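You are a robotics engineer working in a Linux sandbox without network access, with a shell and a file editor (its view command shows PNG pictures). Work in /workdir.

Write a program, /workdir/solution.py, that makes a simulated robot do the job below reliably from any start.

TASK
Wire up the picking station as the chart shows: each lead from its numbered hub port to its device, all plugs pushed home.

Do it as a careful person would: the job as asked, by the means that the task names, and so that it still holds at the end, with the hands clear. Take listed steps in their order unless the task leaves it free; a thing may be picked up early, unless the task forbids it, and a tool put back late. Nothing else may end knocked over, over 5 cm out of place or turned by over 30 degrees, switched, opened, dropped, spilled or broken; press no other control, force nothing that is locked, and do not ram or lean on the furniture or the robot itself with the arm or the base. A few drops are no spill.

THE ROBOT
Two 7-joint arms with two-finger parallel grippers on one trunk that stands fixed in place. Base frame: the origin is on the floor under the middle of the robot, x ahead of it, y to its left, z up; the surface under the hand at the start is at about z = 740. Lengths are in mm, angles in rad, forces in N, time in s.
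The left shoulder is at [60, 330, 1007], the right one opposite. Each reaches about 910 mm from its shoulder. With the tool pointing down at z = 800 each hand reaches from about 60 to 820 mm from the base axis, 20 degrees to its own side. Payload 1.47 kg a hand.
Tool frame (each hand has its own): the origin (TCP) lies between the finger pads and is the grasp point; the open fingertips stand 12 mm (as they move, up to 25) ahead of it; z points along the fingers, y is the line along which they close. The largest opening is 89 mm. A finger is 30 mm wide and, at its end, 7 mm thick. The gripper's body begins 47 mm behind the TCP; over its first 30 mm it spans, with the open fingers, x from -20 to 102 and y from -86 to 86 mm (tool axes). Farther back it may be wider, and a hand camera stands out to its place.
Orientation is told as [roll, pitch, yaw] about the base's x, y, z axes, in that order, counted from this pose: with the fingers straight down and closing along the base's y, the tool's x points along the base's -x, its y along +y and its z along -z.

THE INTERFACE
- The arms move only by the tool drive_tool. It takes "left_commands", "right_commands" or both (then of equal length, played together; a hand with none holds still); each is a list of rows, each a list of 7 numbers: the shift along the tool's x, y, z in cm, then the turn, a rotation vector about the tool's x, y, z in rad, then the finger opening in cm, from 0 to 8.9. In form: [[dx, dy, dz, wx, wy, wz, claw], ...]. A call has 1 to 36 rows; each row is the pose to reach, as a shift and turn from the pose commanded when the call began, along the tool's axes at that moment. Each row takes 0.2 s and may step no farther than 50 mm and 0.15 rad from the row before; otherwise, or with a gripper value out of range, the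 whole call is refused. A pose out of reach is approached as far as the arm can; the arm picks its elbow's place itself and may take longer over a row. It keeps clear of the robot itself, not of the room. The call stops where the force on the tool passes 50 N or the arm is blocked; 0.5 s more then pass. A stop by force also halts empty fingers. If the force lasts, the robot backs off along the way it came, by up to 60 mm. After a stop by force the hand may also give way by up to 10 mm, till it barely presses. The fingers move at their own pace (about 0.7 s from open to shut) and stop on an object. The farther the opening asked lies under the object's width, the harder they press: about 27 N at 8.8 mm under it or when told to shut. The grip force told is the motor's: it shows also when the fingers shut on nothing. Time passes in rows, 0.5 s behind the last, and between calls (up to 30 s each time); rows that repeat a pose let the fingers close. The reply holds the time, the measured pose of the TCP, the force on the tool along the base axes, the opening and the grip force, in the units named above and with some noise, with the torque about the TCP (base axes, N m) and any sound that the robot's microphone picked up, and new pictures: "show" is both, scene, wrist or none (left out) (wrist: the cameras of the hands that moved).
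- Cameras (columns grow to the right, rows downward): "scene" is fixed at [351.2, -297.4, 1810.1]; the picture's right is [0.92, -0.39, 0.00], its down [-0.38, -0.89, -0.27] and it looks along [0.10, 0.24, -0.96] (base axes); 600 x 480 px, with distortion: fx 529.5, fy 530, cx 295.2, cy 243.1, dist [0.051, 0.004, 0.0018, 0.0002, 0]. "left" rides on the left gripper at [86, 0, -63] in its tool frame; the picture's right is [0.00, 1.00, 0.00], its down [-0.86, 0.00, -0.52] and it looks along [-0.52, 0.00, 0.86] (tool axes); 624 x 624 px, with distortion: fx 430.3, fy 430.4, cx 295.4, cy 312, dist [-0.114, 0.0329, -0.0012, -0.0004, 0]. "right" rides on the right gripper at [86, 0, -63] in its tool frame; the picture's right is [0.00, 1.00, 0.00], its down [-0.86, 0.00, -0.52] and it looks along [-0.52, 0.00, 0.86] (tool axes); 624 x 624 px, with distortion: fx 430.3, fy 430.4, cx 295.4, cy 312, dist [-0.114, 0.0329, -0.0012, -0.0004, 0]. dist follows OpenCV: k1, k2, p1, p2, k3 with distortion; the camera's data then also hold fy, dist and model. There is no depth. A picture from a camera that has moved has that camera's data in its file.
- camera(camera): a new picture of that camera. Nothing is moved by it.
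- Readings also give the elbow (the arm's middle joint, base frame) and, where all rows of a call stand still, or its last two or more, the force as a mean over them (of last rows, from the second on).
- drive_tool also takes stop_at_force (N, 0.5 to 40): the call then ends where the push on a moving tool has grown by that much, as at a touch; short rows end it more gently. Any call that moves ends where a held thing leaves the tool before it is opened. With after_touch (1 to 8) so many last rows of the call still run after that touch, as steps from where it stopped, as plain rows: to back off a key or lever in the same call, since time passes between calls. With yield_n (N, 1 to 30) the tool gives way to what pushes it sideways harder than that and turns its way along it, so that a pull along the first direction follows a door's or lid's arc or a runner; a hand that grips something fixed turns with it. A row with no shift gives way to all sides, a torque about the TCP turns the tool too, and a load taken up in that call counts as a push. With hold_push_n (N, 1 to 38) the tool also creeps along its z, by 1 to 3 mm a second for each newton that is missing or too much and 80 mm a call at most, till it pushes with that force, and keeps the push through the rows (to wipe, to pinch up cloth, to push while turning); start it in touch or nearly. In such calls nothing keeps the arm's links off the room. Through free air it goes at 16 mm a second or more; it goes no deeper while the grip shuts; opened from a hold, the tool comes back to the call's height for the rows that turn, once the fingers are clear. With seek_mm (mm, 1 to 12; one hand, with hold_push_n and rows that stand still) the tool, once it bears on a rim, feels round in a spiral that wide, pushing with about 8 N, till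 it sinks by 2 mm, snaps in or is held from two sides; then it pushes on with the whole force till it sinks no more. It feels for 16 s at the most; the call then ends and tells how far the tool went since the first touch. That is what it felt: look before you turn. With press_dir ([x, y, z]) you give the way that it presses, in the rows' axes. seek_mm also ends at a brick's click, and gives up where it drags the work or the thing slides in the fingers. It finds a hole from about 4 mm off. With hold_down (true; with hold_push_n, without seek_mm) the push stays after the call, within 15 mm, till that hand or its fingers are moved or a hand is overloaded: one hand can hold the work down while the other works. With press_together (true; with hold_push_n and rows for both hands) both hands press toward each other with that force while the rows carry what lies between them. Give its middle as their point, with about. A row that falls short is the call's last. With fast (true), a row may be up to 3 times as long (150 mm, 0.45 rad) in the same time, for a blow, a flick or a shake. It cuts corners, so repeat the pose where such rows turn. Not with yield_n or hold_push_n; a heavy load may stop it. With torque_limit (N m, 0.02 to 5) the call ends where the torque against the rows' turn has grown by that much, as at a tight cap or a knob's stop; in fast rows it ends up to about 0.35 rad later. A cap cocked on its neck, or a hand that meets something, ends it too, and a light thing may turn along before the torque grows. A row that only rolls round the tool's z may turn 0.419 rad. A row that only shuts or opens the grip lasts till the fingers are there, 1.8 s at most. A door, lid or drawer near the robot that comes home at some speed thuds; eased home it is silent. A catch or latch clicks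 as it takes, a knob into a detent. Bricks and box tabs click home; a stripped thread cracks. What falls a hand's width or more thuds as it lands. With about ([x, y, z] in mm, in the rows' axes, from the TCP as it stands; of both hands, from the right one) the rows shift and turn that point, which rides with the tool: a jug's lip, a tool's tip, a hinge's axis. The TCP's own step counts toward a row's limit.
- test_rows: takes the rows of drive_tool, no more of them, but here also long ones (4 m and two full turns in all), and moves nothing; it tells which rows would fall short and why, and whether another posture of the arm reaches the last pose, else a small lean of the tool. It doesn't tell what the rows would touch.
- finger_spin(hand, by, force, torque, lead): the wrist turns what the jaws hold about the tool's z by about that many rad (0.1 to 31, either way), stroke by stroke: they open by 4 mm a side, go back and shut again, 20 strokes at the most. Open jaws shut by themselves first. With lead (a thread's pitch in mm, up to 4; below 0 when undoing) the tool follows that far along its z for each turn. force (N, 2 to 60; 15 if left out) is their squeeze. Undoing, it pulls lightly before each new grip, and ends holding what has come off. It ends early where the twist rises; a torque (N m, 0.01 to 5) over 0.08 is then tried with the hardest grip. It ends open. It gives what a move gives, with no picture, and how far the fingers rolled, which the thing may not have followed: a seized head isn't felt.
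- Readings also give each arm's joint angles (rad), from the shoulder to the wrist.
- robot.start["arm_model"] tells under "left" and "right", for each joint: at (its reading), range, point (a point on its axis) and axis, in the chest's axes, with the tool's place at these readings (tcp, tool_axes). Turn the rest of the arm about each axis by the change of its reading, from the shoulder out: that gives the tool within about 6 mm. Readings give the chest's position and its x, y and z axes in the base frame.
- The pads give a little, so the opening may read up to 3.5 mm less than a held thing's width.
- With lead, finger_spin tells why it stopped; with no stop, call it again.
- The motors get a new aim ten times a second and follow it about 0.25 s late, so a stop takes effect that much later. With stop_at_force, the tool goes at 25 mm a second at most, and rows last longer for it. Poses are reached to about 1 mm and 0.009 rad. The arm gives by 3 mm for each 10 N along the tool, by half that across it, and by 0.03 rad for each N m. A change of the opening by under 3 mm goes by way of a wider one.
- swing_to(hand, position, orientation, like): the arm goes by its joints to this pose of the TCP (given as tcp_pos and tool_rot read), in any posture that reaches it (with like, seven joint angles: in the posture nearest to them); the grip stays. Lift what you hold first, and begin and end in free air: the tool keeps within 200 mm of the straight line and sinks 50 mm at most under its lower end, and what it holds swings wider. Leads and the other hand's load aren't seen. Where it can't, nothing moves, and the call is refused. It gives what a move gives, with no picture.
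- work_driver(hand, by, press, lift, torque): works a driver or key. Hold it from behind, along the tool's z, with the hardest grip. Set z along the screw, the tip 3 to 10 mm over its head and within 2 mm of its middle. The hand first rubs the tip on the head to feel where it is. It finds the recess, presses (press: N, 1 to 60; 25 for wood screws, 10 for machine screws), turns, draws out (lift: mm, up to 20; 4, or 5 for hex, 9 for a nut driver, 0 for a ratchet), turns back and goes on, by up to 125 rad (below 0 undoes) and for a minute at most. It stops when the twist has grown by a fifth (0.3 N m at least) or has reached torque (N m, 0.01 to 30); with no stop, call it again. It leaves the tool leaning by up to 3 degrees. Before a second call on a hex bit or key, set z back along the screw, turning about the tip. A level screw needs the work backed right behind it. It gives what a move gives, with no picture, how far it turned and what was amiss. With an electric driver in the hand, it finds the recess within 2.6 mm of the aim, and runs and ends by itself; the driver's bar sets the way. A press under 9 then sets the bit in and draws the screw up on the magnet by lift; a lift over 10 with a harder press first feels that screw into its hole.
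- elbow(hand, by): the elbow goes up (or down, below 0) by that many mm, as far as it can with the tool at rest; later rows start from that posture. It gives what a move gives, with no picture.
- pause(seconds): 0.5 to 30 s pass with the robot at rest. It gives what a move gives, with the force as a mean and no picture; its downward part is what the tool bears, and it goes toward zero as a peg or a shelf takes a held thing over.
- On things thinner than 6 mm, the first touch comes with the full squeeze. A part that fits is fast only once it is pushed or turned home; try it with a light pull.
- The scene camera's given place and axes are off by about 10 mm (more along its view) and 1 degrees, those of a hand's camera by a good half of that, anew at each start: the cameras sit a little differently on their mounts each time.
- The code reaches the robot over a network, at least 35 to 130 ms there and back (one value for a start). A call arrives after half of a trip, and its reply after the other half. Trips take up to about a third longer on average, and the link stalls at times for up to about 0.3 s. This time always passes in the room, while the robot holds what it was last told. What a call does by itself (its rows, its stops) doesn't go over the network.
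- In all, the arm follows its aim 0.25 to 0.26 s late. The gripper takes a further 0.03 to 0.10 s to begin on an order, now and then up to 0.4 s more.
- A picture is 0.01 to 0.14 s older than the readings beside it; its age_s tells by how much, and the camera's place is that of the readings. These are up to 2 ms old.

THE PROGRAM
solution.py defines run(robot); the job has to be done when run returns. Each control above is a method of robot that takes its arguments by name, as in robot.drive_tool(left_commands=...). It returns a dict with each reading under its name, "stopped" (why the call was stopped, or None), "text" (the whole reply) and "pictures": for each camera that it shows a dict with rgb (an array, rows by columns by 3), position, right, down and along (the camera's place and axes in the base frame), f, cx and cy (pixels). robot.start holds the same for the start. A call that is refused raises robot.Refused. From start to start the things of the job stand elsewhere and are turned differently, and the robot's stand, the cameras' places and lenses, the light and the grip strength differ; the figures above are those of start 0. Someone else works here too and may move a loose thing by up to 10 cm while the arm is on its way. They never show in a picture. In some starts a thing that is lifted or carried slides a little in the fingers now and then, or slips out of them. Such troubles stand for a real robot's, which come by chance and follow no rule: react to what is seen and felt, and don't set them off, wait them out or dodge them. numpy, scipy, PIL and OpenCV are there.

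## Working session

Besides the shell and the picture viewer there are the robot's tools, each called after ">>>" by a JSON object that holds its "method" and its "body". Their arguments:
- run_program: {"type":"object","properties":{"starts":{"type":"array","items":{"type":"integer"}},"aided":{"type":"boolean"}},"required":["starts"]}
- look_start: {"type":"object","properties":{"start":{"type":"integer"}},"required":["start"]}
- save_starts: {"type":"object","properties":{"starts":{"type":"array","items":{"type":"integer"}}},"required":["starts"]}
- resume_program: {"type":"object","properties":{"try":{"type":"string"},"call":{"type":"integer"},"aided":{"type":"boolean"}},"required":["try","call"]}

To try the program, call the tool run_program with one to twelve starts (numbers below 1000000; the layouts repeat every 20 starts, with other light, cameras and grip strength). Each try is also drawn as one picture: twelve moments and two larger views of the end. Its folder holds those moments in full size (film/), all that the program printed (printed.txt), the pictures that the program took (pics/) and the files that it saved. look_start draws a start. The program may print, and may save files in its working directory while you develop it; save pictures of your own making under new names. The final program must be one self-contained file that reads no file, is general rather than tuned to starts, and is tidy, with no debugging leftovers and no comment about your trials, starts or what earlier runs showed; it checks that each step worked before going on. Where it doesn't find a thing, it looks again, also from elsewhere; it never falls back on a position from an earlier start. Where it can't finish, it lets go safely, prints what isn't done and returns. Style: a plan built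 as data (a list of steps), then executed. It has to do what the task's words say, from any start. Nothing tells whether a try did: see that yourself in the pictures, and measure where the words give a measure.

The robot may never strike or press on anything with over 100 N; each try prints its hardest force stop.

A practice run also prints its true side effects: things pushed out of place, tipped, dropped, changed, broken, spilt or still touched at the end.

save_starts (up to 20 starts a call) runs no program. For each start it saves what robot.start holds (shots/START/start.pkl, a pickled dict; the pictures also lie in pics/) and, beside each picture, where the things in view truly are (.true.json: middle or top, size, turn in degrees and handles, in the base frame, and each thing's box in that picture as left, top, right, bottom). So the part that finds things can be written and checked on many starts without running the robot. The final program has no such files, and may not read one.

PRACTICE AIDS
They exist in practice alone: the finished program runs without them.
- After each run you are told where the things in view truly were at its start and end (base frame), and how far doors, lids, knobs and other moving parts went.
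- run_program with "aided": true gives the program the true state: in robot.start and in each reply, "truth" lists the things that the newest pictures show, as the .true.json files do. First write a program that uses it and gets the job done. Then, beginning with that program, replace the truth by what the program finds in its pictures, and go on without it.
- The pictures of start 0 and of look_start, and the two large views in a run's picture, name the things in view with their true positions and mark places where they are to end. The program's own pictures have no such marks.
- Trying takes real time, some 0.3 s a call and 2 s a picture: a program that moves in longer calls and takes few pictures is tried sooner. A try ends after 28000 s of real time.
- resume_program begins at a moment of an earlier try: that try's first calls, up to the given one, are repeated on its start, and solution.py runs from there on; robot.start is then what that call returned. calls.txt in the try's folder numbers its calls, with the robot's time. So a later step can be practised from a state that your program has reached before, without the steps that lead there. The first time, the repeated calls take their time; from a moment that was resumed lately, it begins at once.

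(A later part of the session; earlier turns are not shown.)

>>> {"method": "run_program", "body": {"starts": [101,104,105,109,111,112,114,116,117,118]}}

```text
start 101: the program ran to its end; ended at 685 s after 271 calls; force stops 0; side effects: none; picture: runs/023_start101/film.png
truly, at the start (base frame, mm): blue lead middle [406.0, 312.0, 742.0]; blue plug middle [412.0, 192.0, 746.0], turned -167.0 degrees; blue plug middle [455.0, 202.0, 746.0], turned -167.0 degrees; red lead middle [522.0, 253.0, 742.0]; red plug middle [558.0, 138.0, 746.0], turned -152.0 degrees; red plug middle [596.0, 158.0, 746.0], turned -152.0 degrees; green lead middle [471.0, -48.0, 742.0]; green plug middle [425.0, -155.0, 746.0], turned 155.0 degrees; green plug middle [465.0, -173.0, 746.0], turned 155.0 degrees; orange lead middle [521.0, -113.0, 742.0]; orange plug middle [509.0, 9.0, 746.0], turned -12.0 degrees; orange plug middle [552.0, 0.0, 746.0], turned -12.0 degrees; white lead middle [422.0, -364.0, 742.0]; white plug middle [371.0, -252.0, 746.0], turned 14.0 degrees; white plug middle [414.0, -241.0, 746.0], turned 14.0 degrees; yellow lead middle [558.0, -336.0, 742.0]
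truly, at the end (base frame, mm): blue lead middle [550.0, 177.0, 772.0]; blue plug middle [630.0, 19.0, 785.0], turned -90.0 degrees; blue plug middle [630.0, 335.0, 785.0], turned -89.0 degrees; red lead middle [521.0, 156.0, 762.0]; red plug middle [631.0, 65.0, 785.0], turned -90.0 degrees; red plug middle [631.0, 245.0, 785.0], turned -91.0 degrees; green lead middle [522.0, 58.0, 765.0]; green plug middle [632.0, -26.0, 785.0], turned -90.0 degrees; green plug middle [632.0, 155.0, 785.0], turned -90.0 degrees; orange lead middle [518.0, -194.0, 762.0]; orange plug middle [631.0, -119.0, 785.0], turned -90.0 degrees; orange plug middle [631.0, -254.0, 785.0], turned -90.0 degrees; white lead middle [536.0, -209.0, 769.0]; white plug middle [633.0, -73.0, 785.0], turned -90.0 degrees; white plug middle [633.0, -345.0, 785.0], turned -90.0 degrees; yellow lead middle [538.0, -301.0, 763.0]
]r0.00p0.00h-56m0.11
  followed 198 {} 8.4
  grip HUB 1 left sides (-6.5, 0) 27.0 [553.28 142.91 767.64   0.     0.     2.16] 1.51 3.35 True
  gripped [-0.28 -1.01  0.26 -0.    0.    0.  ] 16.6 [-0.17 -0.06  0.02]
   heard 208 snap
  pushed [ 0.62 -0.25  0.4  -0.   -0.01 -0.  ] [-0.9 -0.3 -0.5] snap True
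== make_room ('blue',) call 210 t 508.9
  room #211 gr[-230.9, -32.9, 6.5]r0.00p0.00h-4m0.15 gr[-243.3, -70.1, 6.5]r0.00p0.00h-16m0.17
== wire ('blue', ('HUB 2', 'BIN CAMERA')) call 211 t 510.6
  overview #212 bl[-230.2, 239.6, 6.5]r0.00p0.00h-92m0.17
  close #215 bl[-231.0, 239.7, 6.5]r0.00p0.00h-90m0.12
  followed 215 {} 8.7
  grip HUB 2 left sides (-6.5, 0) 27.0 [414.22 197.17 767.64   0.     0.     1.57] 1.01 2.92 True
  gripped [-0.22  0.43 -0.34 -0.    0.    0.  ] 16.9 [-0.12 -0.11 -0.2 ]
   heard 224 snap
  pushed [-0.48 -0.5   0.3  -0.   -0.01  0.  ] [-1.2 -1.3 -0.2] snap True
== make_room ('green',) call 226 t 551.2
  room #227 
== wire ('green', ('HUB 3', 'ARM LINK')) call 227 t 552.8
  overview #230 gr[-232.9, -30.6, 6.5]r0.00p0.00h-4m0.15 gr[-242.4, -68.0, 6.5]r0.00p0.00h-19m0.17
  close #233 gr[-230.3, -31.3, 6.5]r0.00p0.00h-4m0.15 gr[-241.7, -68.4, 6.5]r0.00p0.00h-18m0.15
  followed 233 {} 23.2
  grip ARM LINK left sides (-6.5, 0) 22 [407.92 -79.68 767.64   0.     0.     3.08] 1.84 3.58 True
  gripped [ 0.78 -0.22  0.26  0.    0.    0.01] 17.1 [-0.15  0.18 -0.07]
   heard 244 snap
  pushed [-0.66 -0.63  0.1  -0.   -0.01 -0.01] [-2.2 -1.3  0.5] snap True
  overview #248 gr[-199.9, -69.2, 6.5]r0.00p0.00h-107m0.17
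  close #251 gr[-200.2, -70.5, 6.5]r0.00p0.00h-105m0.11
  followed 253 {} 11.9
  grip HUB 3 right sides (-6.5, 0) 27.0 [ 446.19 -112.86  767.64    0.      0.      1.3 ] 1.22 3.13 True
  gripped [ 0.01  0.36 -0.24  0.    0.   -0.  ] 17.0 [0.01 0.27 0.12]
   heard 262 snap
  pushed [ 0.42 -0.3   0.1   0.01 -0.    0.  ] [-1.1  0.4 -0.2] snap True
== inspect () call 264 t 665.8
  inspect {'BIN CAMERA': np.float64(0.5), 'GRIPPER DRIVE': np.float64(0.75), 'ARM LINK': np.float64(0.25)} 266
  inspect {'HUB 1': np.float64(-0.25), 'HUB 2': np.float64(0.0), 'HUB 3': np.float64(0.0)} 267
  inspect {'HUB 6': np.float64(-0.25), 'HUB 5': np.float64(-0.25), 'HUB 4': np.float64(-0.25)} 269
  inspect {'SIGNAL LAMP': np.float64(-0.75), 'FORCE SENSOR': np.float64(-0.75), 'WRIST CAMERA': np.float64(-1.25)} 270
== inspect () call 270 t 683.1
== inspect () call 270 t 683.1
== inspect () call 270 t 683.1
== park () call 270 t 683.1
== end () call 271 t 685.4

start 104: the program ran to its end; ended at 644 s after 248 calls; force stops 0; side effects: none; picture: runs/023_start104/film.png
truly, at the start (base frame, mm): blue lead middle [299.0, 337.0, 742.0]; blue plug middle [310.0, 217.0, 746.0], turned -164.0 degrees; blue plug middle [352.0, 228.0, 746.0], turned -164.0 degrees; red lead middle [446.0, 354.0, 742.0]; red plug middle [459.0, 234.0, 746.0], turned -163.0 degrees; red plug middle [501.0, 247.0, 746.0], turned -163.0 degrees; green lead middle [337.0, 86.0, 742.0]; green plug middle [284.0, -24.0, 746.0], turned 164.0 degrees; green plug middle [326.0, -36.0, 746.0], turned 164.0 degrees; orange lead middle [456.0, -99.0, 742.0]; orange plug middle [380.0, -6.0, 746.0], turned 29.0 degrees; orange plug middle [418.0, 15.0, 746.0], turned 29.0 degrees; white lead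 middle [367.0, -355.0, 742.0]; white plug middle [317.0, -243.0, 746.0], turned 14.0 degrees; white plug middle [360.0, -233.0, 746.0], turned 14.0 degrees; yellow lead middle [490.0, -306.0, 742.0]
truly, at the end (base frame, mm): blue lead middle [450.0, 227.0, 772.0]; blue plug middle [530.0, 69.0, 785.0], turned -90.0 degrees; blue plug middle [530.0, 385.0, 785.0], turned -90.0 degrees; red lead middle [421.0, 205.0, 761.0]; red plug middle [531.0, 115.0, 785.0], turned -90.0 degrees; red plug middle [531.0, 295.0, 785.0], turned -90.0 degrees; green lead middle [421.0, 115.0, 764.0]; green plug middle [533.0, 23.0, 785.0], turned -90.0 degrees; green plug middle [532.0, 205.0, 785.0], turned -90.0 degrees; orange lead middle [418.0, -139.0, 761.0]; orange plug middle [531.0, -69.0, 785.0], turned -90.0 degrees; white lead middle [436.0, -158.0, 769.0]; white plug middle [533.0, -23.0, 785.0], turned -90.0 degrees; white plug middle [533.0, -295.0, 785.0], turned -90.0 degrees; yellow lead middle [437.0, -250.0, 762.0]; yellow plug middle [531.0, -115.0, 785.0], turned -90.0 degrees
463.1
  room #180 gr[-261.4, -22.7, 6.5]r0.00p0.00h-108m0.12 gr[-218.7, -34.0, 6.5]r0.00p0.00h-107m0.14
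== wire ('blue', ('HUB 2', 'BIN CAMERA')) call 180 t 464.9
  overview #181 bl[-232.1, 216.0, 6.5]r0.00p0.00h-91m0.14
  close #184 bl[-232.0, 216.4, 6.5]r0.00p0.00h-89m0.12
  followed 184 {} 7.6
  grip HUB 2 left sides (-6.5, 0) 27.0 [311.98 222.31 767.64   0.     0.     1.58] 0.66 2.2 True
  gripped [ 0.22  0.89 -0.44 -0.    0.01  0.  ] 17.1 [ 0.11 -0.13  0.23]
   heard 194 snap
  pushed [ 0.54  0.4   0.2  -0.   -0.    0.  ] [-2.3  1.8 -0.4] snap True
== make_room ('green',) call 196 t 505.3
  room #197 
== wire ('green', ('HUB 3', 'ARM LINK')) call 197 t 506.9
  overview #198 gr[-261.5, -22.3, 6.5]r0.00p0.00h-108m0.14 gr[-219.0, -34.0, 6.5]r0.00p0.00h-107m0.15
  swing left [ 380.5   510.7  1080.1     0.     -0.      3.14] [ 0.57 -0.6  -0.79  2.06 -0.41  1.53 -0.11]
  close #203 gr[-217.7, -35.0, 6.5]r0.00p0.00h-105m0.10 gr[-260.1, -23.5, 6.5]r0.00p0.00h-106m0.13
  followed 203 {} 14.8
  grip ARM LINK left sides (-6.5, 0) 22 [328.31 -29.43 767.64   0.     0.     1.3 ] 1.66 3.03 True
  gripped [-0.41 -0.17  0.36 -0.    0.    0.  ] 16.7 [-0.1   0.07  0.2 ]
  pushed [-10.77  -0.69  -1.4   -0.    -0.01  -0.01] [-2.1 -0.8 -0.3] None True
   heard 216 snap
  sought [ 2.53  0.31  0.6  -0.02 -0.04 -0.  ] [-7.46  1.07  2.05] snap stopped in row 3 (left hand): it sank and bears again, or is held from two sides; the commanded pose is now the measured one
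  overview #220 gr[-258.8, -19.1, 6.5]r0.00p0.00h-102m0.18
  close #223 gr[-259.0, -19.8, 6.5]r0.00p0.00h-99m0.15
  followed 225 {} 10.0
  grip HUB 3 left sides (-6.5, 0) 27.0 [286.24 -14.03 767.64   0.     0.     1.41] 1.12 2.74 True
  gripped [ 0.86  0.23  0.26 -0.    0.    0.  ] 17.2 [0.02 0.29 1.23]
   heard 238 snap
  pushed [ 2.26  0.16 -0.2  -0.01 -0.01  0.  ] [-15.12   5.14   7.81] snap False
  give way [-4.3 -0.8  1.2]
== inspect () call 242 t 627.3
  inspect {'BIN CAMERA': np.float64(0.25), 'GRIPPER DRIVE': np.float64(0.5), 'ARM LINK': np.float64(0.5)} 243
  inspect {'HUB 1': np.float64(0.5), 'HUB 2': np.float64(0.25), 'HUB 3': np.float64(0.5)} 244
  inspect {'HUB 6': np.float64(-0.75), 'HUB 5': np.float64(-0.75), 'HUB 4': np.float64(-0.75)} 246
  inspect {'SIGNAL LAMP': np.float64(-1.0), 'FORCE SENSOR': np.float64(-1.0), 'WRIST CAMERA': np.float64(-1.0)} 247
== inspect () call 247 t 641.2
== inspect () call 247 t 641.2
== inspect () call 247 t 641.2
== park () call 247 t 641.2
== end () call 248 t 643.6

start 105: the program ran to its end; ended at 1361 s after 597 calls; force stops 1, the hardest at 54 N; side effects: none; picture: runs/023_start105/film.png
truly, at the start (base frame, mm): blue lead middle [365.0, 232.0, 743.0]; blue plug middle [318.0, 119.0, 746.0], turned 169.0 degrees; blue plug middle [361.0, 114.0, 746.0], turned 172.0 degrees; red lead middle [417.0, 298.0, 743.0]; red plug middle [435.0, 179.0, 747.0], turned -162.0 degrees; red plug middle [454.0, 186.0, 746.0], turned -170.0 degrees; green lead middle [323.0, 16.0, 742.0]; green plug middle [313.0, -105.0, 746.0], turned -178.0 degrees; green plug middle [344.0, -104.0, 746.0], turned 174.0 degrees; orange lead middle [422.0, -56.0, 742.0]; orange plug middle [460.0, 59.0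, 746.0], turned -29.0 degrees; orange plug middle [498.0, 37.0, 746.0], turned -29.0 degrees; white lead middle [346.0, -362.0, 742.0]; white plug middle [293.0, -250.0, 746.0], turned 15.0 degrees; white plug middle [335.0, -239.0, 746.0], turned 15.0 degrees; yellow lead middle [505.0, -426.0, 742.0]
truly, at the end (base frame, mm): blue lead middle [454.0, 176.0, 769.0]; blue plug middle [530.0, 19.0, 784.0], turned -90.0 degrees; blue plug middle [530.0, 335.0, 785.0], turned -89.0 degrees; red lead middle [460.0, 182.0, 765.0]; red plug middle [531.0, 245.0, 785.0], turned -90.0 degrees; red plug middle [531.0, 65.0, 785.0], turned -91.0 degrees; green lead middle [422.0, 75.0, 764.0]; green plug middle [532.0, -27.0, 785.0], turned -90.0 degrees; green plug middle [532.0, 155.0, 785.0], turned -90.0 degrees; orange lead middle [417.0, -187.0, 762.0]; orange plug middle [531.0, -119.0, 785.0], turned -90.0 degrees; orange plug middle [530.0, -254.0, 785.0], turned -91.0 degrees; white lead middle [436.0, -209.0, 769.0]; white plug middle [533.0, -73.0, 785.0], turned -90.0 degrees; white plug middle [533.0, -345.0, 785.0], turned -90.0 degrees; yellow lead middle [438.0, -300.0, 763.0]
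0.00h-84m0.14
  followed 517 {} 40.0
  grip HUB 1 left sides (-6.5, 0) 27.0 [318.95 145.38 770.05   0.     0.     1.91] 0.95 2.5 True
  gripped [-1.05  0.32  0.75  0.    0.   -0.  ] 17.0 [0.   0.06 0.18]
   heard 526 snap
  pushed [ 0.1   0.66  0.2  -0.01 -0.01 -0.  ] [-2.1  1.9  2.8] snap True
== make_room ('blue',) call 528 t 1190.9
  room #529 
== wire ('blue', ('HUB 2', 'BIN CAMERA')) call 529 t 1192.6
  overview #530 bl[-304.0, 210.7, 6.5]r0.00p0.00h-99m0.14
  close #533 bl[-303.4, 212.2, 6.5]r0.00p0.00h-96m0.12
  followed 534 {'red': [285]} 17.6
  grip HUB 2 left sides (-6.5, 0) 27.0 [242.97 168.41 767.25   0.     0.     1.47] 1.23 2.87 True
  gripped [-0.57  0.19 -0.05  0.   -0.   -0.  ] 17.3 [ 0.05 -0.27 -0.03]
   heard 546 snap
  pushed [-0.09  0.14 -0.7  -0.01 -0.01  0.  ] [-0.7 -0.1 -0.5] snap True
== inspect () call 548 t 1243.5
  inspect {'BIN CAMERA': np.float64(1.25), 'ARM LINK': None, 'GRIPPER DRIVE': np.float64(1.0)} 549
  pressed again ARM LINK False [-0.23  0.75 -0.25  0.    0.   -0.  ] [ 0.02 -0.02 -0.1 ]
  inspect {'HUB 3': np.float64(3.75), 'HUB 1': np.float64(1.0), 'HUB 2': np.float64(1.25)} 557
  pressed again HUB 3 True [ 3.5   1.15  2.85  0.01 -0.    0.  ] [-0.4 -1.8  2.4]
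  inspect {'HUB 6': np.float64(-0.25), 'HUB 5': np.float64(-0.5), 'HUB 4': np.float64(-0.5)} 566
  inspect {'SIGNAL LAMP': np.float64(-0.5), 'FORCE SENSOR': np.float64(-0.5), 'WRIST CAMERA': np.float64(-0.75)} 567
== make_room ('green',) call 567 t 1279.4
  room #569 
== wire ('green', ('HUB 3', 'ARM LINK')) call 569 t 1285.3
  overview #571 
  overview #574 gr[-241.9, 273.2, 6.5]r0.00p0.00h89m0.15
  close #577 gr[-240.8, 273.5, 6.5]r0.00p0.00h87m0.13
  followed 578 {} 10.4
  grip ARM LINK left sides (-6.5, 0) 27.0 [304.56 216.57 767.25   0.     0.    -1.62] 0.65 2.07 True
  gripped [-0.06 -0.67 -0.45  0.    0.   -0.  ] 17.2 [0.25 0.17 0.08]
   heard 589 snap
  pushed [-2.4   0.75  0.3   0.   -0.01 -0.  ] [-1.7 -0.8 -0.1] snap True
== inspect () call 591 t 1344.7
  inspect {'BIN CAMERA': np.float64(1.25), 'GRIPPER DRIVE': np.float64(1.5), 'ARM LINK': np.float64(1.25)} 592
  inspect {'HUB 3': np.float64(1.0), 'HUB 1': np.float64(1.25), 'HUB 2': np.float64(1.5)} 593
  inspect {'HUB 6': np.float64(-0.75), 'HUB 5': np.float64(-0.5), 'HUB 4': np.float64(-0.5)} 595
  inspect {'SIGNAL LAMP': np.float64(-1.0), 'FORCE SENSOR': np.float64(-0.5), 'WRIST CAMERA': np.float64(-0.75)} 596
== inspect () call 596 t 1358.2
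== park () call 596 t 1358.2
== end () call 597 t 1361.0

start 109: the program ran to its end; ended at 660 s after 270 calls; force stops 0; side effects: none; picture: runs/023_start109/film.png
truly, at the start (base frame, mm): blue lead middle [386.0, 271.0, 742.0]; blue plug middle [370.0, 151.0, 746.0], turned -177.0 degrees; blue plug middle [414.0, 154.0, 746.0], turned -177.0 degrees; red lead middle [559.0, 294.0, 742.0]; red plug middle [506.0, 190.0, 746.0], turned 155.0 degrees; red plug middle [546.0, 171.0, 746.0], turned 155.0 degrees; green lead middle [357.0, 38.0, 742.0]; green plug middle [316.0, -77.0, 746.0], turned 171.0 degrees; green plug middle [359.0, -84.0, 746.0], turned 171.0 degrees; orange lead middle [487.0, -185.0, 742.0]; orange plug middle [441.0, -74.0, 746.0], turned 12.0 degrees; orange plug middle [485.0, -65.0, 746.0], turned 12.0 degrees; white lead middle [357.0, -351.0, 742.0]; white plug middle [358.0, -228.0, 746.0], turned -11.0 degrees; white plug middle [401.0, -236.0, 746.0], turned -11.0 degrees; yellow lead middle [493.0, -434.0, 742.0]
truly, at the end (base frame, mm): blue lead middle [500.0, 176.0, 772.0]; blue plug middle [580.0, 19.0, 785.0], turned -90.0 degrees; blue plug middle [580.0, 335.0, 785.0], turned -90.0 degrees; red lead middle [472.0, 149.0, 761.0]; red plug middle [581.0, 65.0, 785.0], turned -90.0 degrees; red plug middle [581.0, 245.0, 785.0], turned -90.0 degrees; green lead middle [471.0, 66.0, 764.0]; green plug middle [583.0, -27.0, 785.0], turned -90.0 degrees; green plug middle [582.0, 155.0, 785.0], turned -90.0 degrees; orange lead middle [467.0, -188.0, 761.0]; orange plug middle [580.0, -119.0, 785.0], turned -90.0 degrees; orange plug middle [580.0, -255.0, 785.0], turned -90.0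 degrees; white lead middle [486.0, -209.0, 768.0]; white plug middle [583.0, -73.0, 785.0], turned -90.0 degrees; white plug middle [583.0, -345.0, 785.0], turned -90.0 degrees; yellow lead middle [488.0, -301.0, 762.0]
    0.     1.86] 1.21 2.91 True
  gripped [ 0.46 -1.06  0.07  0.   -0.    0.  ] 17.2 [-0.27  0.11  0.13]
   heard 204 snap
  pushed [ 0.25 -0.53 -0.1  -0.   -0.01  0.  ] [-0.6  0.2 -0.6] snap True
== make_room ('blue',) call 206 t 482.9
  room #207 gr[-233.2, -31.6, 6.5]r0.00p0.00h-101m0.17 gr[-276.7, -25.0, 6.5]r0.00p0.00h-103m0.18
== wire ('blue', ('HUB 2', 'BIN CAMERA')) call 207 t 484.8
  overview #208 bl[-223.2, 201.5, 6.5]r0.00p0.00h-91m0.17
  close #211 bl[-224.0, 200.9, 6.5]r0.00p0.00h-88m0.12
  followed 211 {} 8.8
  grip HUB 2 left sides (-6.5, 0) 27.0 [370.8  157.62 767.83   0.     0.     1.61] 0.93 2.7 True
  gripped [ 0.6   0.58  1.07  0.01 -0.    0.  ] 17.3 [ 0.18 -0.12  0.44]
   heard 222 snap
  pushed [-0.17 -0.37 -0.3   0.   -0.01 -0.  ] [-0.7  0.2  0.1] snap True
== make_room ('green',) call 224 t 526.1
  room #225 
== wire ('green', ('HUB 3', 'ARM LINK')) call 225 t 527.9
  overview #226 gr[-277.1, -25.3, 6.5]r0.00p0.00h-102m0.16 gr[-233.9, -32.2, 6.5]r0.00p0.00h-101m0.17
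  swing left [ 378.5   506.5  1077.3     0.      0.      3.14] [ 0.45 -0.56 -0.72  2.09 -0.35  1.5  -0.16]
  close #231 gr[-234.9, -31.7, 6.5]r0.00p0.00h-99m0.10 gr[-278.3, -24.9, 6.5]r0.00p0.00h-100m0.12
  followed 231 {} 14.9
  grip ARM LINK left sides (-6.5, 0) 27.0 [361.39 -75.1  767.83   0.     0.     1.41] 1.43 3.01 True
  gripped [ 0.21  0.1   0.37  0.    0.   -0.  ] 17.3 [ 0.09 -0.08  0.3 ]
   heard 242 snap
  pushed [-1.2  -0.43 -0.4   0.   -0.   -0.  ] [-2.4  0.   0.2] snap True
  overview #246 gr[-275.4, -22.0, 6.5]r0.00p0.00h-108m0.16
  close #249 gr[-276.3, -22.9, 6.5]r0.00p0.00h-106m0.10
  followed 251 {} 10.2
  grip HUB 3 left sides (-6.5, 0) 27.0 [320.69 -66.56 767.83   0.     0.     1.29] 1.33 3.18 True
  gripped [ 0.61 -0.14  0.47 -0.   -0.    0.  ] 16.7 [-0.08 -0.22  0.05]
   heard 262 snap
  pushed [-1.33 -0.56  0.   -0.01 -0.01 -0.  ] [-1.9  0.5  1.4] snap True
== inspect () call 264 t 641.7
  inspect {'BIN CAMERA': np.float64(-0.75), 'GRIPPER DRIVE': np.float64(-0.75), 'ARM LINK': np.float64(-0.75)} 265
  inspect {'HUB 1': np.float64(-0.25), 'HUB 2': np.float64(-0.5), 'HUB 3': np.float64(-0.5)} 266
  inspect {'HUB 6': np.float64(0.0), 'HUB 5': np.float64(0.0), 'HUB 4': np.float64(0.0)} 268
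  inspect {'SIGNAL LAMP': np.float64(-0.5), 'FORCE SENSOR': np.float64(0.0), 'WRIST CAMERA': np.float64(-0.25)} 269
== inspect () call 269 t 657.5
== inspect () call 269 t 657.5
== inspect () call 269 t 657.5
== park () call 269 t 657.5
== end () call 270 t 659.6

start 111: the program ran to its end; ended at 699 s after 279 calls; force stops 0; side effects: none; picture: runs/023_start111/film.png
truly, at the start (base frame, mm): blue lead middle [320.0, 258.0, 742.0]; blue plug middle [337.0, 139.0, 746.0], turned -161.0 degrees; blue plug middle [379.0, 153.0, 746.0], turned -161.0 degrees; red lead middle [504.0, 272.0, 742.0]; red plug middle [492.0, 152.0, 746.0], turned -175.0 degrees; red plug middle [535.0, 156.0, 746.0], turned -175.0 degrees; green lead middle [359.0, 64.0, 753.0]; green plug middle [331.0, -52.0, 746.0], turned -169.0 degrees; green plug middle [374.0, -43.0, 746.0], turned -169.0 degrees; orange lead middle [544.0, -65.0, 742.0]; orange plug middle [497.0, 46.0, 746.0], turned 12.0 degrees; orange plug middle [540.0, 56.0, 746.0], turned 12.0 degrees; white lead middle [296.0, -294.0, 741.0]; white plug middle [339.0, -178.0, 746.0], turned -31.0 degrees; white plug middle [376.0, -200.0, 746.0], turned -31.0 degrees; yellow lead middle [480.0, -412.0, 742.0]
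truly, at the end (base frame, mm): blue lead middle [500.0, 177.0, 773.0]; blue plug middle [581.0, 19.0, 785.0], turned -90.0 degrees; red lead middle [471.0, 155.0, 762.0]; red plug middle [581.0, 65.0, 785.0], turned -90.0 degrees; green lead middle [474.0, 77.0, 772.0]; green plug middle [582.0, -27.0, 785.0], turned -90.0 degrees; green plug middle [582.0, 155.0, 785.0], turned -90.0 degrees; orange lead middle [467.0, -188.0, 762.0]; orange plug middle [580.0, -119.0, 785.0], turned -90.0 degrees; white lead middle [486.0, -209.0, 769.0]; white plug middle [583.0, -73.0, 785.0], turned -90.0 degrees; yellow lead middle [488.0, -300.0, 763.0]
ew #199 bl[-253.8, 190.5, 6.5]r0.00p0.00h-98m0.24
  close #202 bl[-253.9, 189.1, 6.5]r0.00p0.00h-96m0.17
  followed 202 {} 8.3
  grip HUB 2 left boot (-31, 0) 12 [342.66 169.51 766.07   0.     0.     1.47] 1.76 5.76 False
  gripped [-0.36 -0.61  0.03  0.    0.   -0.  ] 7.5 [-0.27  0.06 -0.07]
  lay aside at [-243.93  139.13    6.5 ] 4.607625603334393 0
  overview #216 bl[-218.0, 138.8, 6.5]r0.00p0.00h-92m0.19
  close #219 bl[-216.7, 138.4, 8.8]r-0.26p0.04h-96m0.11
  followed 220 {} 9.6
  grip HUB 2 left sides (-6.5, 0) 27.0 [385.54  92.55 772.     0.35  -0.04   1.47] 3.79 5.55 True
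  gripped [ 0.56  0.05  0.4  -0.    0.   -0.01] 17.2 [ 0.25  0.07 -0.19]
   heard 231 snap
  pushed [ 1.8   0.09 -0.57 -0.01 -0.01 -0.  ] [-15.97   2.99   3.39] snap False
  give way [-4.3  0.1  2.4]
== make_room ('green',) call 235 t 571.1
  room #236 
== wire ('green', ('HUB 3', 'ARM LINK')) call 236 t 572.6
  overview #237 gr[-267.0, -2.5, 6.5]r0.00p0.00h-98m0.16 gr[-223.9, 6.7, 6.5]r0.00p0.00h-89m0.17
  swing left [ 377.6   508.1  1081.2     0.      0.      3.14] [ 0.62 -0.65 -0.81  2.07 -0.45  1.56 -0.07]
  close #242 gr[-224.0, 4.9, 6.5]r0.00p0.00h-87m0.12 gr[-267.3, -4.6, 6.5]r0.00p0.00h-97m0.14
  followed 242 {'red': [210]} 21.2
  grip ARM LINK left sides (-6.5, 0) 27.0 [369.19 -39.   767.57   0.     0.     1.62] 1.35 2.93 True
  gripped [ 0.01 -0.    0.23 -0.    0.    0.  ] 17.0 [-0.28  0.    0.12]
   heard 255 snap
  pushed [ 2.42 -0.56  0.2  -0.01 -0.01  0.  ] [-0.5  1.1 -0.3] snap True
  overview #259 gr[-259.9, 10.4, 6.5]r0.00p0.00h-101m0.22
  close #262 gr[-259.5, 9.9, 6.5]r0.00p0.00h-99m0.12
  followed 262 {} 14.0
  grip HUB 3 left sides (-6.5, 0) 27.0 [334.98 -34.36 767.57   0.     0.     1.42] 1.27 3.12 True
  gripped [ 0.22 -0.44 -0.67  0.   -0.    0.  ] 17.1 [-0.02  0.14  0.08]
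   heard 271 snap
  pushed [ 2.41 -0.15 -0.1  -0.01 -0.    0.  ] [-2.  -0.2  1.2] snap True
== inspect () call 273 t 682.3
  inspect {'BIN CAMERA': np.float64(-0.75), 'GRIPPER DRIVE': np.float64(-0.5), 'ARM LINK': np.float64(-1.0)} 274
  inspect {'HUB 1': np.float64(-0.25), 'HUB 2': np.float64(-0.5), 'HUB 3': np.float64(-0.25)} 275
  inspect {'HUB 6': np.float64(-0.5), 'HUB 5': np.float64(-0.25), 'HUB 4': np.float64(-0.5)} 277
  inspect {'SIGNAL LAMP': np.float64(-0.25), 'FORCE SENSOR': np.float64(0.0), 'WRIST CAMERA': np.float64(-0.5)} 278
== inspect () call 278 t 697.0
== inspect () call 278 t 697.0
== inspect () call 278 t 697.0
== park () call 278 t 697.0
== end () call 279 t 699.0

start 112: the program ran to its end; ended at 2123 s after 898 calls; force stops 0; side effects: none; picture: runs/023_start112/film.png
truly, at the start (base frame, mm): blue lead middle [376.0, 194.0, 742.0]; blue plug middle [285.0, 114.0, 746.0], turned 144.0 degrees; blue plug middle [320.0, 87.0, 746.0], turned 142.0 degrees; red lead middle [389.0, 269.0, 745.0]; red plug middle [425.0, 151.0, 747.0], turned -152.0 degrees; red plug middle [476.0, 183.0, 747.0], turned -146.0 degrees; green lead middle [378.0, -100.0, 742.0]; green plug middle [322.0, -211.0, 746.0], turned 169.0 degrees; green plug middle [378.0, -224.0, 747.0], turned 167.0 degrees; orange lead middle [402.0, -118.0, 743.0]; orange plug middle [421.0, 2.0, 747.0], turned -20.0 degrees; orange plug middle [461.0, -14.0, 746.0], turned -23.0 degrees; white lead middle [281.0, -418.0, 742.0]; white plug middle [296.0, -296.0, 746.0], turned -17.0 degrees; white plug middle [338.0, -309.0, 746.0], turned -17.0 degrees; yellow lead middle [422.0, -425.0, 742.0]
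truly, at the end (base frame, mm): blue lead middle [459.0, 119.0, 767.0]; blue plug middle [531.0, -31.0, 785.0], turned -90.0 degrees; blue plug middle [530.0, 285.0, 785.0], turned -90.0 degrees; red lead middle [433.0, 93.0, 755.0]; red plug middle [531.0, 15.0, 785.0], turned -90.0 degrees; red plug middle [530.0, 195.0, 785.0], turned -89.0 degrees; green lead middle [463.0, 25.0, 769.0]; green plug middle [533.0, -77.0, 785.0], turned -90.0 degrees; green plug middle [532.0, 105.0, 784.0], turned 90.0 degrees; orange lead middle [465.0, -197.0, 772.0]; orange plug middle [531.0, -169.0, 785.0], turned 90.0 degrees; orange plug middle [531.0, -305.0, 785.0], turned 90.0 degrees; white lead middle [438.0, -259.0, 763.0]; white plug middle [533.0, -123.0, 785.0], turned -90.0 degrees; white plug middle [533.0, -395.0, 785.0], turned -90.0 degrees; yellow lead middle [437.0, -349.0, 762.0]
'blue',) call 815 t 1924.5
  room #817 gr[-262.5, 162.1, 6.5]r0.00p0.00h137m0.19
== wire ('blue', ('HUB 2', 'BIN CAMERA')) call 817 t 1929.8
  overview #820 bl[-101.6, 93.1, 6.5]r0.00p0.00h-24m0.26
  close #823 bl[-102.3, 93.4, 6.5]r0.00p0.00h-24m0.21
  followed 825 {'green': [10, 120]} 18.3
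  grip HUB 2 right boot (-31, 0) 12 [411.56   2.39 768.06  -0.2    0.     2.73] 3.64 7.64 False
  gripped [ 0.74 -0.59  0.54  0.   -0.    0.  ] 7.4 [ 0.19 -0.02  0.52]
  lay aside at [-242.26  103.26    6.5 ] 5.866987249667325 0
  overview #839 bl[-240.0, 98.8, 6.5]r0.00p0.00h-51m0.21
  close #842 bl[-239.4, 96.8, 6.5]r0.00p0.00h-49m0.17
  followed 844 {} 18.9
  grip HUB 2 right sides (-6.5, 0) 27.0 [300.31   2.25 767.67   0.     0.     2.28] 1.11 2.72 True
  gripped [ 0.19  0.05 -0.47  0.    0.    0.  ] 17.3 [-0.05  0.21  0.12]
   heard 855 snap
  pushed [ 0.91 -0.1  -0.1   0.   -0.01  0.  ] [-1.4  0.6 -0.7] snap True
== make_room ('green',) call 857 t 2030.8
  room #859 
== wire ('green', ('HUB 3', 'ARM LINK')) call 859 t 2037.6
  overview #861 gr[-241.6, 151.5, 6.5]r0.00p0.00h164m0.15
  close #865 gr[-241.2, 151.8, 7.9]r0.03p0.12h165m0.09
  followed 865 {'blue': [281]} 15.1
  grip ARM LINK left sides (-6.5, 0) 27.0 [306.44  51.28 769.71   0.    -0.12  -0.26] 0.9 2.39 True
  gripped [ 0.76  0.52  0.39  0.   -0.   -0.  ] 16.9 [0.17 0.12 0.  ]
   heard 877 snap
  pushed [ 1.45 -0.26 -0.28 -0.   -0.02 -0.  ] [-0.6 -0.3  0.1] snap True
== inspect () call 879 t 2084.6
  inspect {'GRIPPER DRIVE': np.float64(0.5), 'BIN CAMERA': np.float64(1.25), 'ARM LINK': np.float64(0.25)} 880
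  pressed again BIN CAMERA True [ 1.38 -0.41  0.53 -0.   -0.01 -0.  ] [0.2 0.9 0.6]
  inspect {'HUB 1': np.float64(-0.25), 'HUB 3': np.float64(-0.75), 'HUB 2': np.float64(-0.5)} 889
  inspect {'HUB 6': np.float64(-0.25), 'HUB 4': np.float64(-0.25), 'HUB 5': np.float64(-0.5)} 890
  inspect {'SIGNAL LAMP': np.float64(-0.75), 'FORCE SENSOR': np.float64(-0.75), 'WRIST CAMERA': np.float64(-1.0)} 891
== inspect () call 891 t 2106.7
  inspect {'GRIPPER DRIVE': np.float64(0.25), 'BIN CAMERA': np.float64(-0.25), 'ARM LINK': np.float64(0.5)} 893
  inspect {'HUB 1': np.float64(-0.75), 'HUB 3': np.float64(-0.75), 'HUB 2': np.float64(-0.75)} 895
  inspect {'HUB 6': np.float64(-0.5), 'HUB 4': np.float64(-0.5), 'HUB 5': np.float64(-0.75)} 896
  inspect {'SIGNAL LAMP': np.float64(0.0), 'FORCE SENSOR': np.float64(-0.25), 'WRIST CAMERA': np.float64(-0.25)} 897
== park () call 897 t 2121.2
== end () call 898 t 2123.0

start 114: the program ran to its end; ended at 615 s after 240 calls; force stops 0; side effects: none; picture: runs/023_start114/film.png
truly, at the start (base frame, mm): blue lead middle [341.0, 364.0, 742.0]; blue plug middle [293.0, 253.0, 746.0], turned 167.0 degrees; blue plug middle [335.0, 243.0, 746.0], turned 167.0 degrees; red lead middle [446.0, 287.0, 742.0]; red plug middle [411.0, 171.0, 746.0], turned 174.0 degrees; red plug middle [454.0, 167.0, 746.0], turned 174.0 degrees; green lead middle [315.0, 43.0, 742.0]; green plug middle [279.0, -74.0, 746.0], turned 173.0 degrees; green plug middle [323.0, -79.0, 746.0], turned 173.0 degrees; orange lead middle [397.0, -124.0, 742.0]; orange plug middle [364.0, -9.0, 746.0], turned 6.0 degrees; orange plug middle [407.0, -4.0, 746.0], turned 6.0 degrees; white lead middle [283.0, -331.0, 742.0]; white plug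 middle [260.0, -210.0, 746.0], turned 0.0 degrees; white plug middle [304.0, -210.0, 746.0], turned 0.0 degrees; yellow lead middle [481.0, -365.0, 742.0]
truly, at the end (base frame, mm): blue lead middle [450.0, 227.0, 772.0]; blue plug middle [530.0, 69.0, 785.0], turned -90.0 degrees; blue plug middle [530.0, 385.0, 785.0], turned -90.0 degrees; red lead middle [421.0, 205.0, 761.0]; red plug middle [531.0, 115.0, 785.0], turned -90.0 degrees; red plug middle [531.0, 295.0, 785.0], turned -90.0 degrees; green lead middle [421.0, 116.0, 764.0]; green plug middle [533.0, 23.0, 785.0], turned -90.0 degrees; green plug middle [532.0, 205.0, 785.0], turned -90.0 degrees; orange lead middle [418.0, -137.0, 762.0]; orange plug middle [531.0, -69.0, 785.0], turned -90.0 degrees; orange plug middle [531.0, -205.0, 785.0], turned -90.0 degrees; white lead middle [436.0, -159.0, 769.0]; white plug middle [533.0, -23.0, 785.0], turned -90.0 degrees; white plug middle [533.0, -295.0, 785.0], turned -90.0 degrees; yellow lead middle [438.0, -250.0, 763.0]
     1.82] 1.0 2.47 True
  gripped [-0.25  0.18  0.13 -0.   -0.   -0.  ] 17.4 [0.04 0.08 0.04]
   heard 175 snap
  pushed [ 0.61 -0.13 -0.4   0.   -0.01 -0.  ] [ 0.1 -1.  -0.6] snap True
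== make_room ('blue',) call 177 t 440.4
  room #178 gr[-264.5, -70.7, 6.5]r0.00p0.00h-101m0.16 gr[-221.0, -77.2, 6.5]r0.00p0.00h-98m0.26
== wire ('blue', ('HUB 2', 'BIN CAMERA')) call 178 t 442.2
  overview #179 bl[-251.2, 254.9, 6.5]r0.00p0.00h-103m0.16
  close #182 bl[-251.4, 254.2, 6.5]r0.00p0.00h-102m0.12
  followed 182 {} 8.6
  grip HUB 2 left sides (-6.5, 0) 27.0 [293.53 260.39 767.57   0.     0.     1.35] 1.27 2.81 True
  gripped [ 0.37 -0.29 -0.87  0.    0.   -0.  ] 17.0 [-0.16 -0.13  0.01]
   heard 192 snap
  pushed [ 1.21 -0.2   0.1  -0.01 -0.02 -0.01] [-0.2 -0.8 -0.3] snap True
== make_room ('green',) call 194 t 484.8
  room #195 
== wire ('green', ('HUB 3', 'ARM LINK')) call 195 t 486.5
  swing left [ 378.9   509.6  1080.4    -0.      0.01    3.13] [ 0.41 -0.54 -0.69  2.08 -0.34  1.49 -0.19]
  overview #199 gr[-264.3, -72.3, 6.5]r0.00p0.00h-100m0.16 gr[-220.7, -77.7, 6.5]r0.00p0.00h-98m0.16
  close #202 gr[-221.6, -78.0, 6.5]r0.00p0.00h-96m0.09 gr[-265.4, -73.4, 6.5]r0.00p0.00h-97m0.13
  followed 202 {} 13.5
  grip ARM LINK left sides (-6.5, 0) 27.0 [323.07 -71.65 767.57   0.     0.     1.46] 1.35 2.72 True
  gripped [ 0.43 -0.55  0.33 -0.    0.    0.  ] 17.0 [-0.02  0.25  0.23]
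   heard 213 snap
  pushed [ 2.5   0.03  0.    0.   -0.01  0.  ] [-0.1  0.4 -0.4] snap True
  overview #217 gr[-244.3, -39.5, 6.5]r0.00p0.00h-108m0.16
  close #220 gr[-245.3, -39.9, 6.5]r0.00p0.00h-105m0.12
  followed 222 {} 10.1
  grip HUB 3 left sides (-6.5, 0) 27.0 [300.37 -33.77 767.57   0.     0.     1.31] 1.2 2.82 True
  gripped [-0.17  0.27 -0.37  0.    0.    0.  ] 17.3 [ 0.16  0.12 -0.05]
   heard 232 snap
  pushed [ 2.27 -0.38 -0.2  -0.01 -0.01 -0.  ] [-17.38   3.71   6.95] snap True
== inspect () call 234 t 599.8
  inspect {'BIN CAMERA': np.float64(-0.5), 'GRIPPER DRIVE': np.float64(-0.5), 'ARM LINK': np.float64(-0.25)} 235
  inspect {'HUB 1': np.float64(0.0), 'HUB 2': np.float64(0.25), 'HUB 3': np.float64(-0.25)} 236
  inspect {'HUB 6': np.float64(-1.0), 'HUB 5': np.float64(-0.75), 'HUB 4': np.float64(-0.75)} 238
  inspect {'SIGNAL LAMP': np.float64(-0.75), 'FORCE SENSOR': np.float64(-0.25), 'WRIST CAMERA': np.float64(-0.75)} 239
== inspect () call 239 t 613.1
== inspect () call 239 t 613.1
== inspect () call 239 t 613.1
== park () call 239 t 613.1
== end () call 240 t 615.4

start 116: the program ran to its end; ended at 657 s after 262 calls; force stops 0; side effects: none; picture: runs/023_start116/film.png
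truly, at the start (base frame, mm): blue lead middle [375.0, 206.0, 742.0]; blue plug middle [338.0, 92.0, 746.0], turned 173.0 degrees; blue plug middle [381.0, 86.0, 746.0], turned 173.0 degrees; red lead middle [417.0, 317.0, 742.0]; red plug middle [457.0, 203.0, 746.0], turned -150.0 degrees; red plug middle [495.0, 225.0, 746.0], turned -150.0 degrees; green lead middle [402.0, 17.0, 742.0]; green plug middle [424.0, -77.0, 746.0], turned 174.0 degrees; green plug middle [468.0, -82.0, 746.0], turned 174.0 degrees; orange lead middle [510.0, -95.0, 742.0]; orange plug middle [480.0, 22.0, 746.0], turned 4.0 degrees; orange plug middle [524.0, 25.0, 746.0], turned 4.0 degrees; white lead middle [337.0, -315.0, 742.0]; white plug middle [338.0, -191.0, 746.0], turned -11.0 degrees; white plug middle [381.0, -200.0, 746.0], turned -11.0 degrees; yellow lead middle [526.0, -405.0, 742.0]
truly, at the end (base frame, mm): blue lead middle [500.0, 177.0, 772.0]; blue plug middle [581.0, 19.0, 785.0], turned -90.0 degrees; blue plug middle [580.0, 335.0, 785.0], turned -90.0 degrees; red lead middle [472.0, 155.0, 762.0]; red plug middle [581.0, 65.0, 785.0], turned -90.0 degrees; red plug middle [581.0, 245.0, 785.0], turned -90.0 degrees; green lead middle [475.0, 48.0, 764.0]; green plug middle [582.0, -27.0, 785.0], turned -90.0 degrees; green plug middle [582.0, 155.0, 785.0], turned -90.0 degrees; orange lead middle [467.0, -188.0, 761.0]; orange plug middle [580.0, -119.0, 784.0], turned -90.0 degrees; white lead middle [486.0, -209.0, 769.0]; white plug middle [583.0, -73.0, 785.0], turned -90.0 degrees; white plug middle [583.0, -345.0, 785.0], turned -90.0 degrees; yellow lead middle [488.0, -300.0, 763.0]; yellow plug middle [581.0, -435.0, 785.0], turned -90.0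 degrees
3 -0.08 -0.7   0.01  0.   -0.  ] 16.9 [ 0.03 -0.1   0.  ]
   heard 191 snap
  pushed [ 0.13  0.32 -0.   -0.   -0.01 -0.  ] [-0.5 -1.6 -0.3] snap True
== make_room ('blue',) call 193 t 477.1
  room #194 gr[-168.9, -23.9, 6.5]r0.00p0.00h-98m0.16 gr[-125.4, -30.2, 6.5]r0.00p0.00h-97m0.23
== wire ('blue', ('HUB 2', 'BIN CAMERA')) call 194 t 478.9
  overview #195 bl[-254.0, 144.4, 6.5]r0.00p0.00h-106m0.20
  close #198 bl[-254.9, 144.0, 6.5]r0.00p0.00h-102m0.12
  followed 199 {} 10.9
  grip HUB 2 left sides (-6.5, 0) 27.0 [339.88 100.11 767.5    0.     0.     1.35] 0.95 2.72 True
  gripped [ 0.52  0.09  1.    0.    0.   -0.  ] 17.1 [ 0.05 -0.12  0.21]
   heard 210 snap
  pushed [ 1.72 -0.13 -0.6   0.   -0.   -0.  ] [-2.9  1.7  1.4] snap True
== make_room ('green',) call 212 t 526.6
  room #213 
== wire ('green', ('HUB 3', 'ARM LINK')) call 213 t 528.2
  overview #214 gr[-125.8, -29.2, 6.5]r0.00p0.00h-98m0.16 gr[-169.3, -24.3, 6.5]r0.00p0.00h-99m0.16
  swing left [ 378.6   510.3  1081.4     0.      0.      3.14] [ 0.46 -0.56 -0.73  2.07 -0.36  1.51 -0.16]
  close #219 gr[-170.3, -26.7, 6.5]r0.00p0.00h-97m0.11 gr[-126.5, -31.1, 6.5]r0.00p0.00h-96m0.11
  followed 219 {} 14.7
  grip ARM LINK left sides (-6.5, 0) 27.0 [467.58 -74.96 767.5    0.     0.     1.47] 1.66 3.24 True
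  gripped [ 0.52 -0.24 -0.1   0.    0.   -0.  ] 16.8 [ 0.09 -0.02 -0.08]
   heard 233 snap
  pushed [ 3.3   0.24 -0.1  -0.01 -0.01 -0.01] [-14.44   1.41   7.95] snap False
  overview #238 gr[-166.9, -26.4, 6.5]r0.00p0.00h-109m0.16
  close #241 gr[-168.4, -26.7, 6.5]r0.00p0.00h-109m0.11
  followed 243 {} 12.2
  grip HUB 3 left sides (-6.5, 0) 27.0 [427.12 -70.74 767.5    0.     0.     1.24] 1.56 3.41 True
  gripped [ 0.58  0.54 -0.4   0.   -0.    0.  ] 16.9 [-0.17 -0.04 -0.06]
   heard 252 snap
  pushed [ 3.81 -0.05  0.2  -0.01 -0.01 -0.  ] [-14.39   6.81   5.7 ] snap False
  give way [-4.9  2.1  2.6]
== inspect () call 256 t 640.7
  inspect {'BIN CAMERA': np.float64(-1.0), 'GRIPPER DRIVE': np.float64(-0.75), 'ARM LINK': np.float64(-0.75)} 257
  inspect {'HUB 1': np.float64(-0.5), 'HUB 2': np.float64(-0.5), 'HUB 3': np.float64(-0.75)} 258
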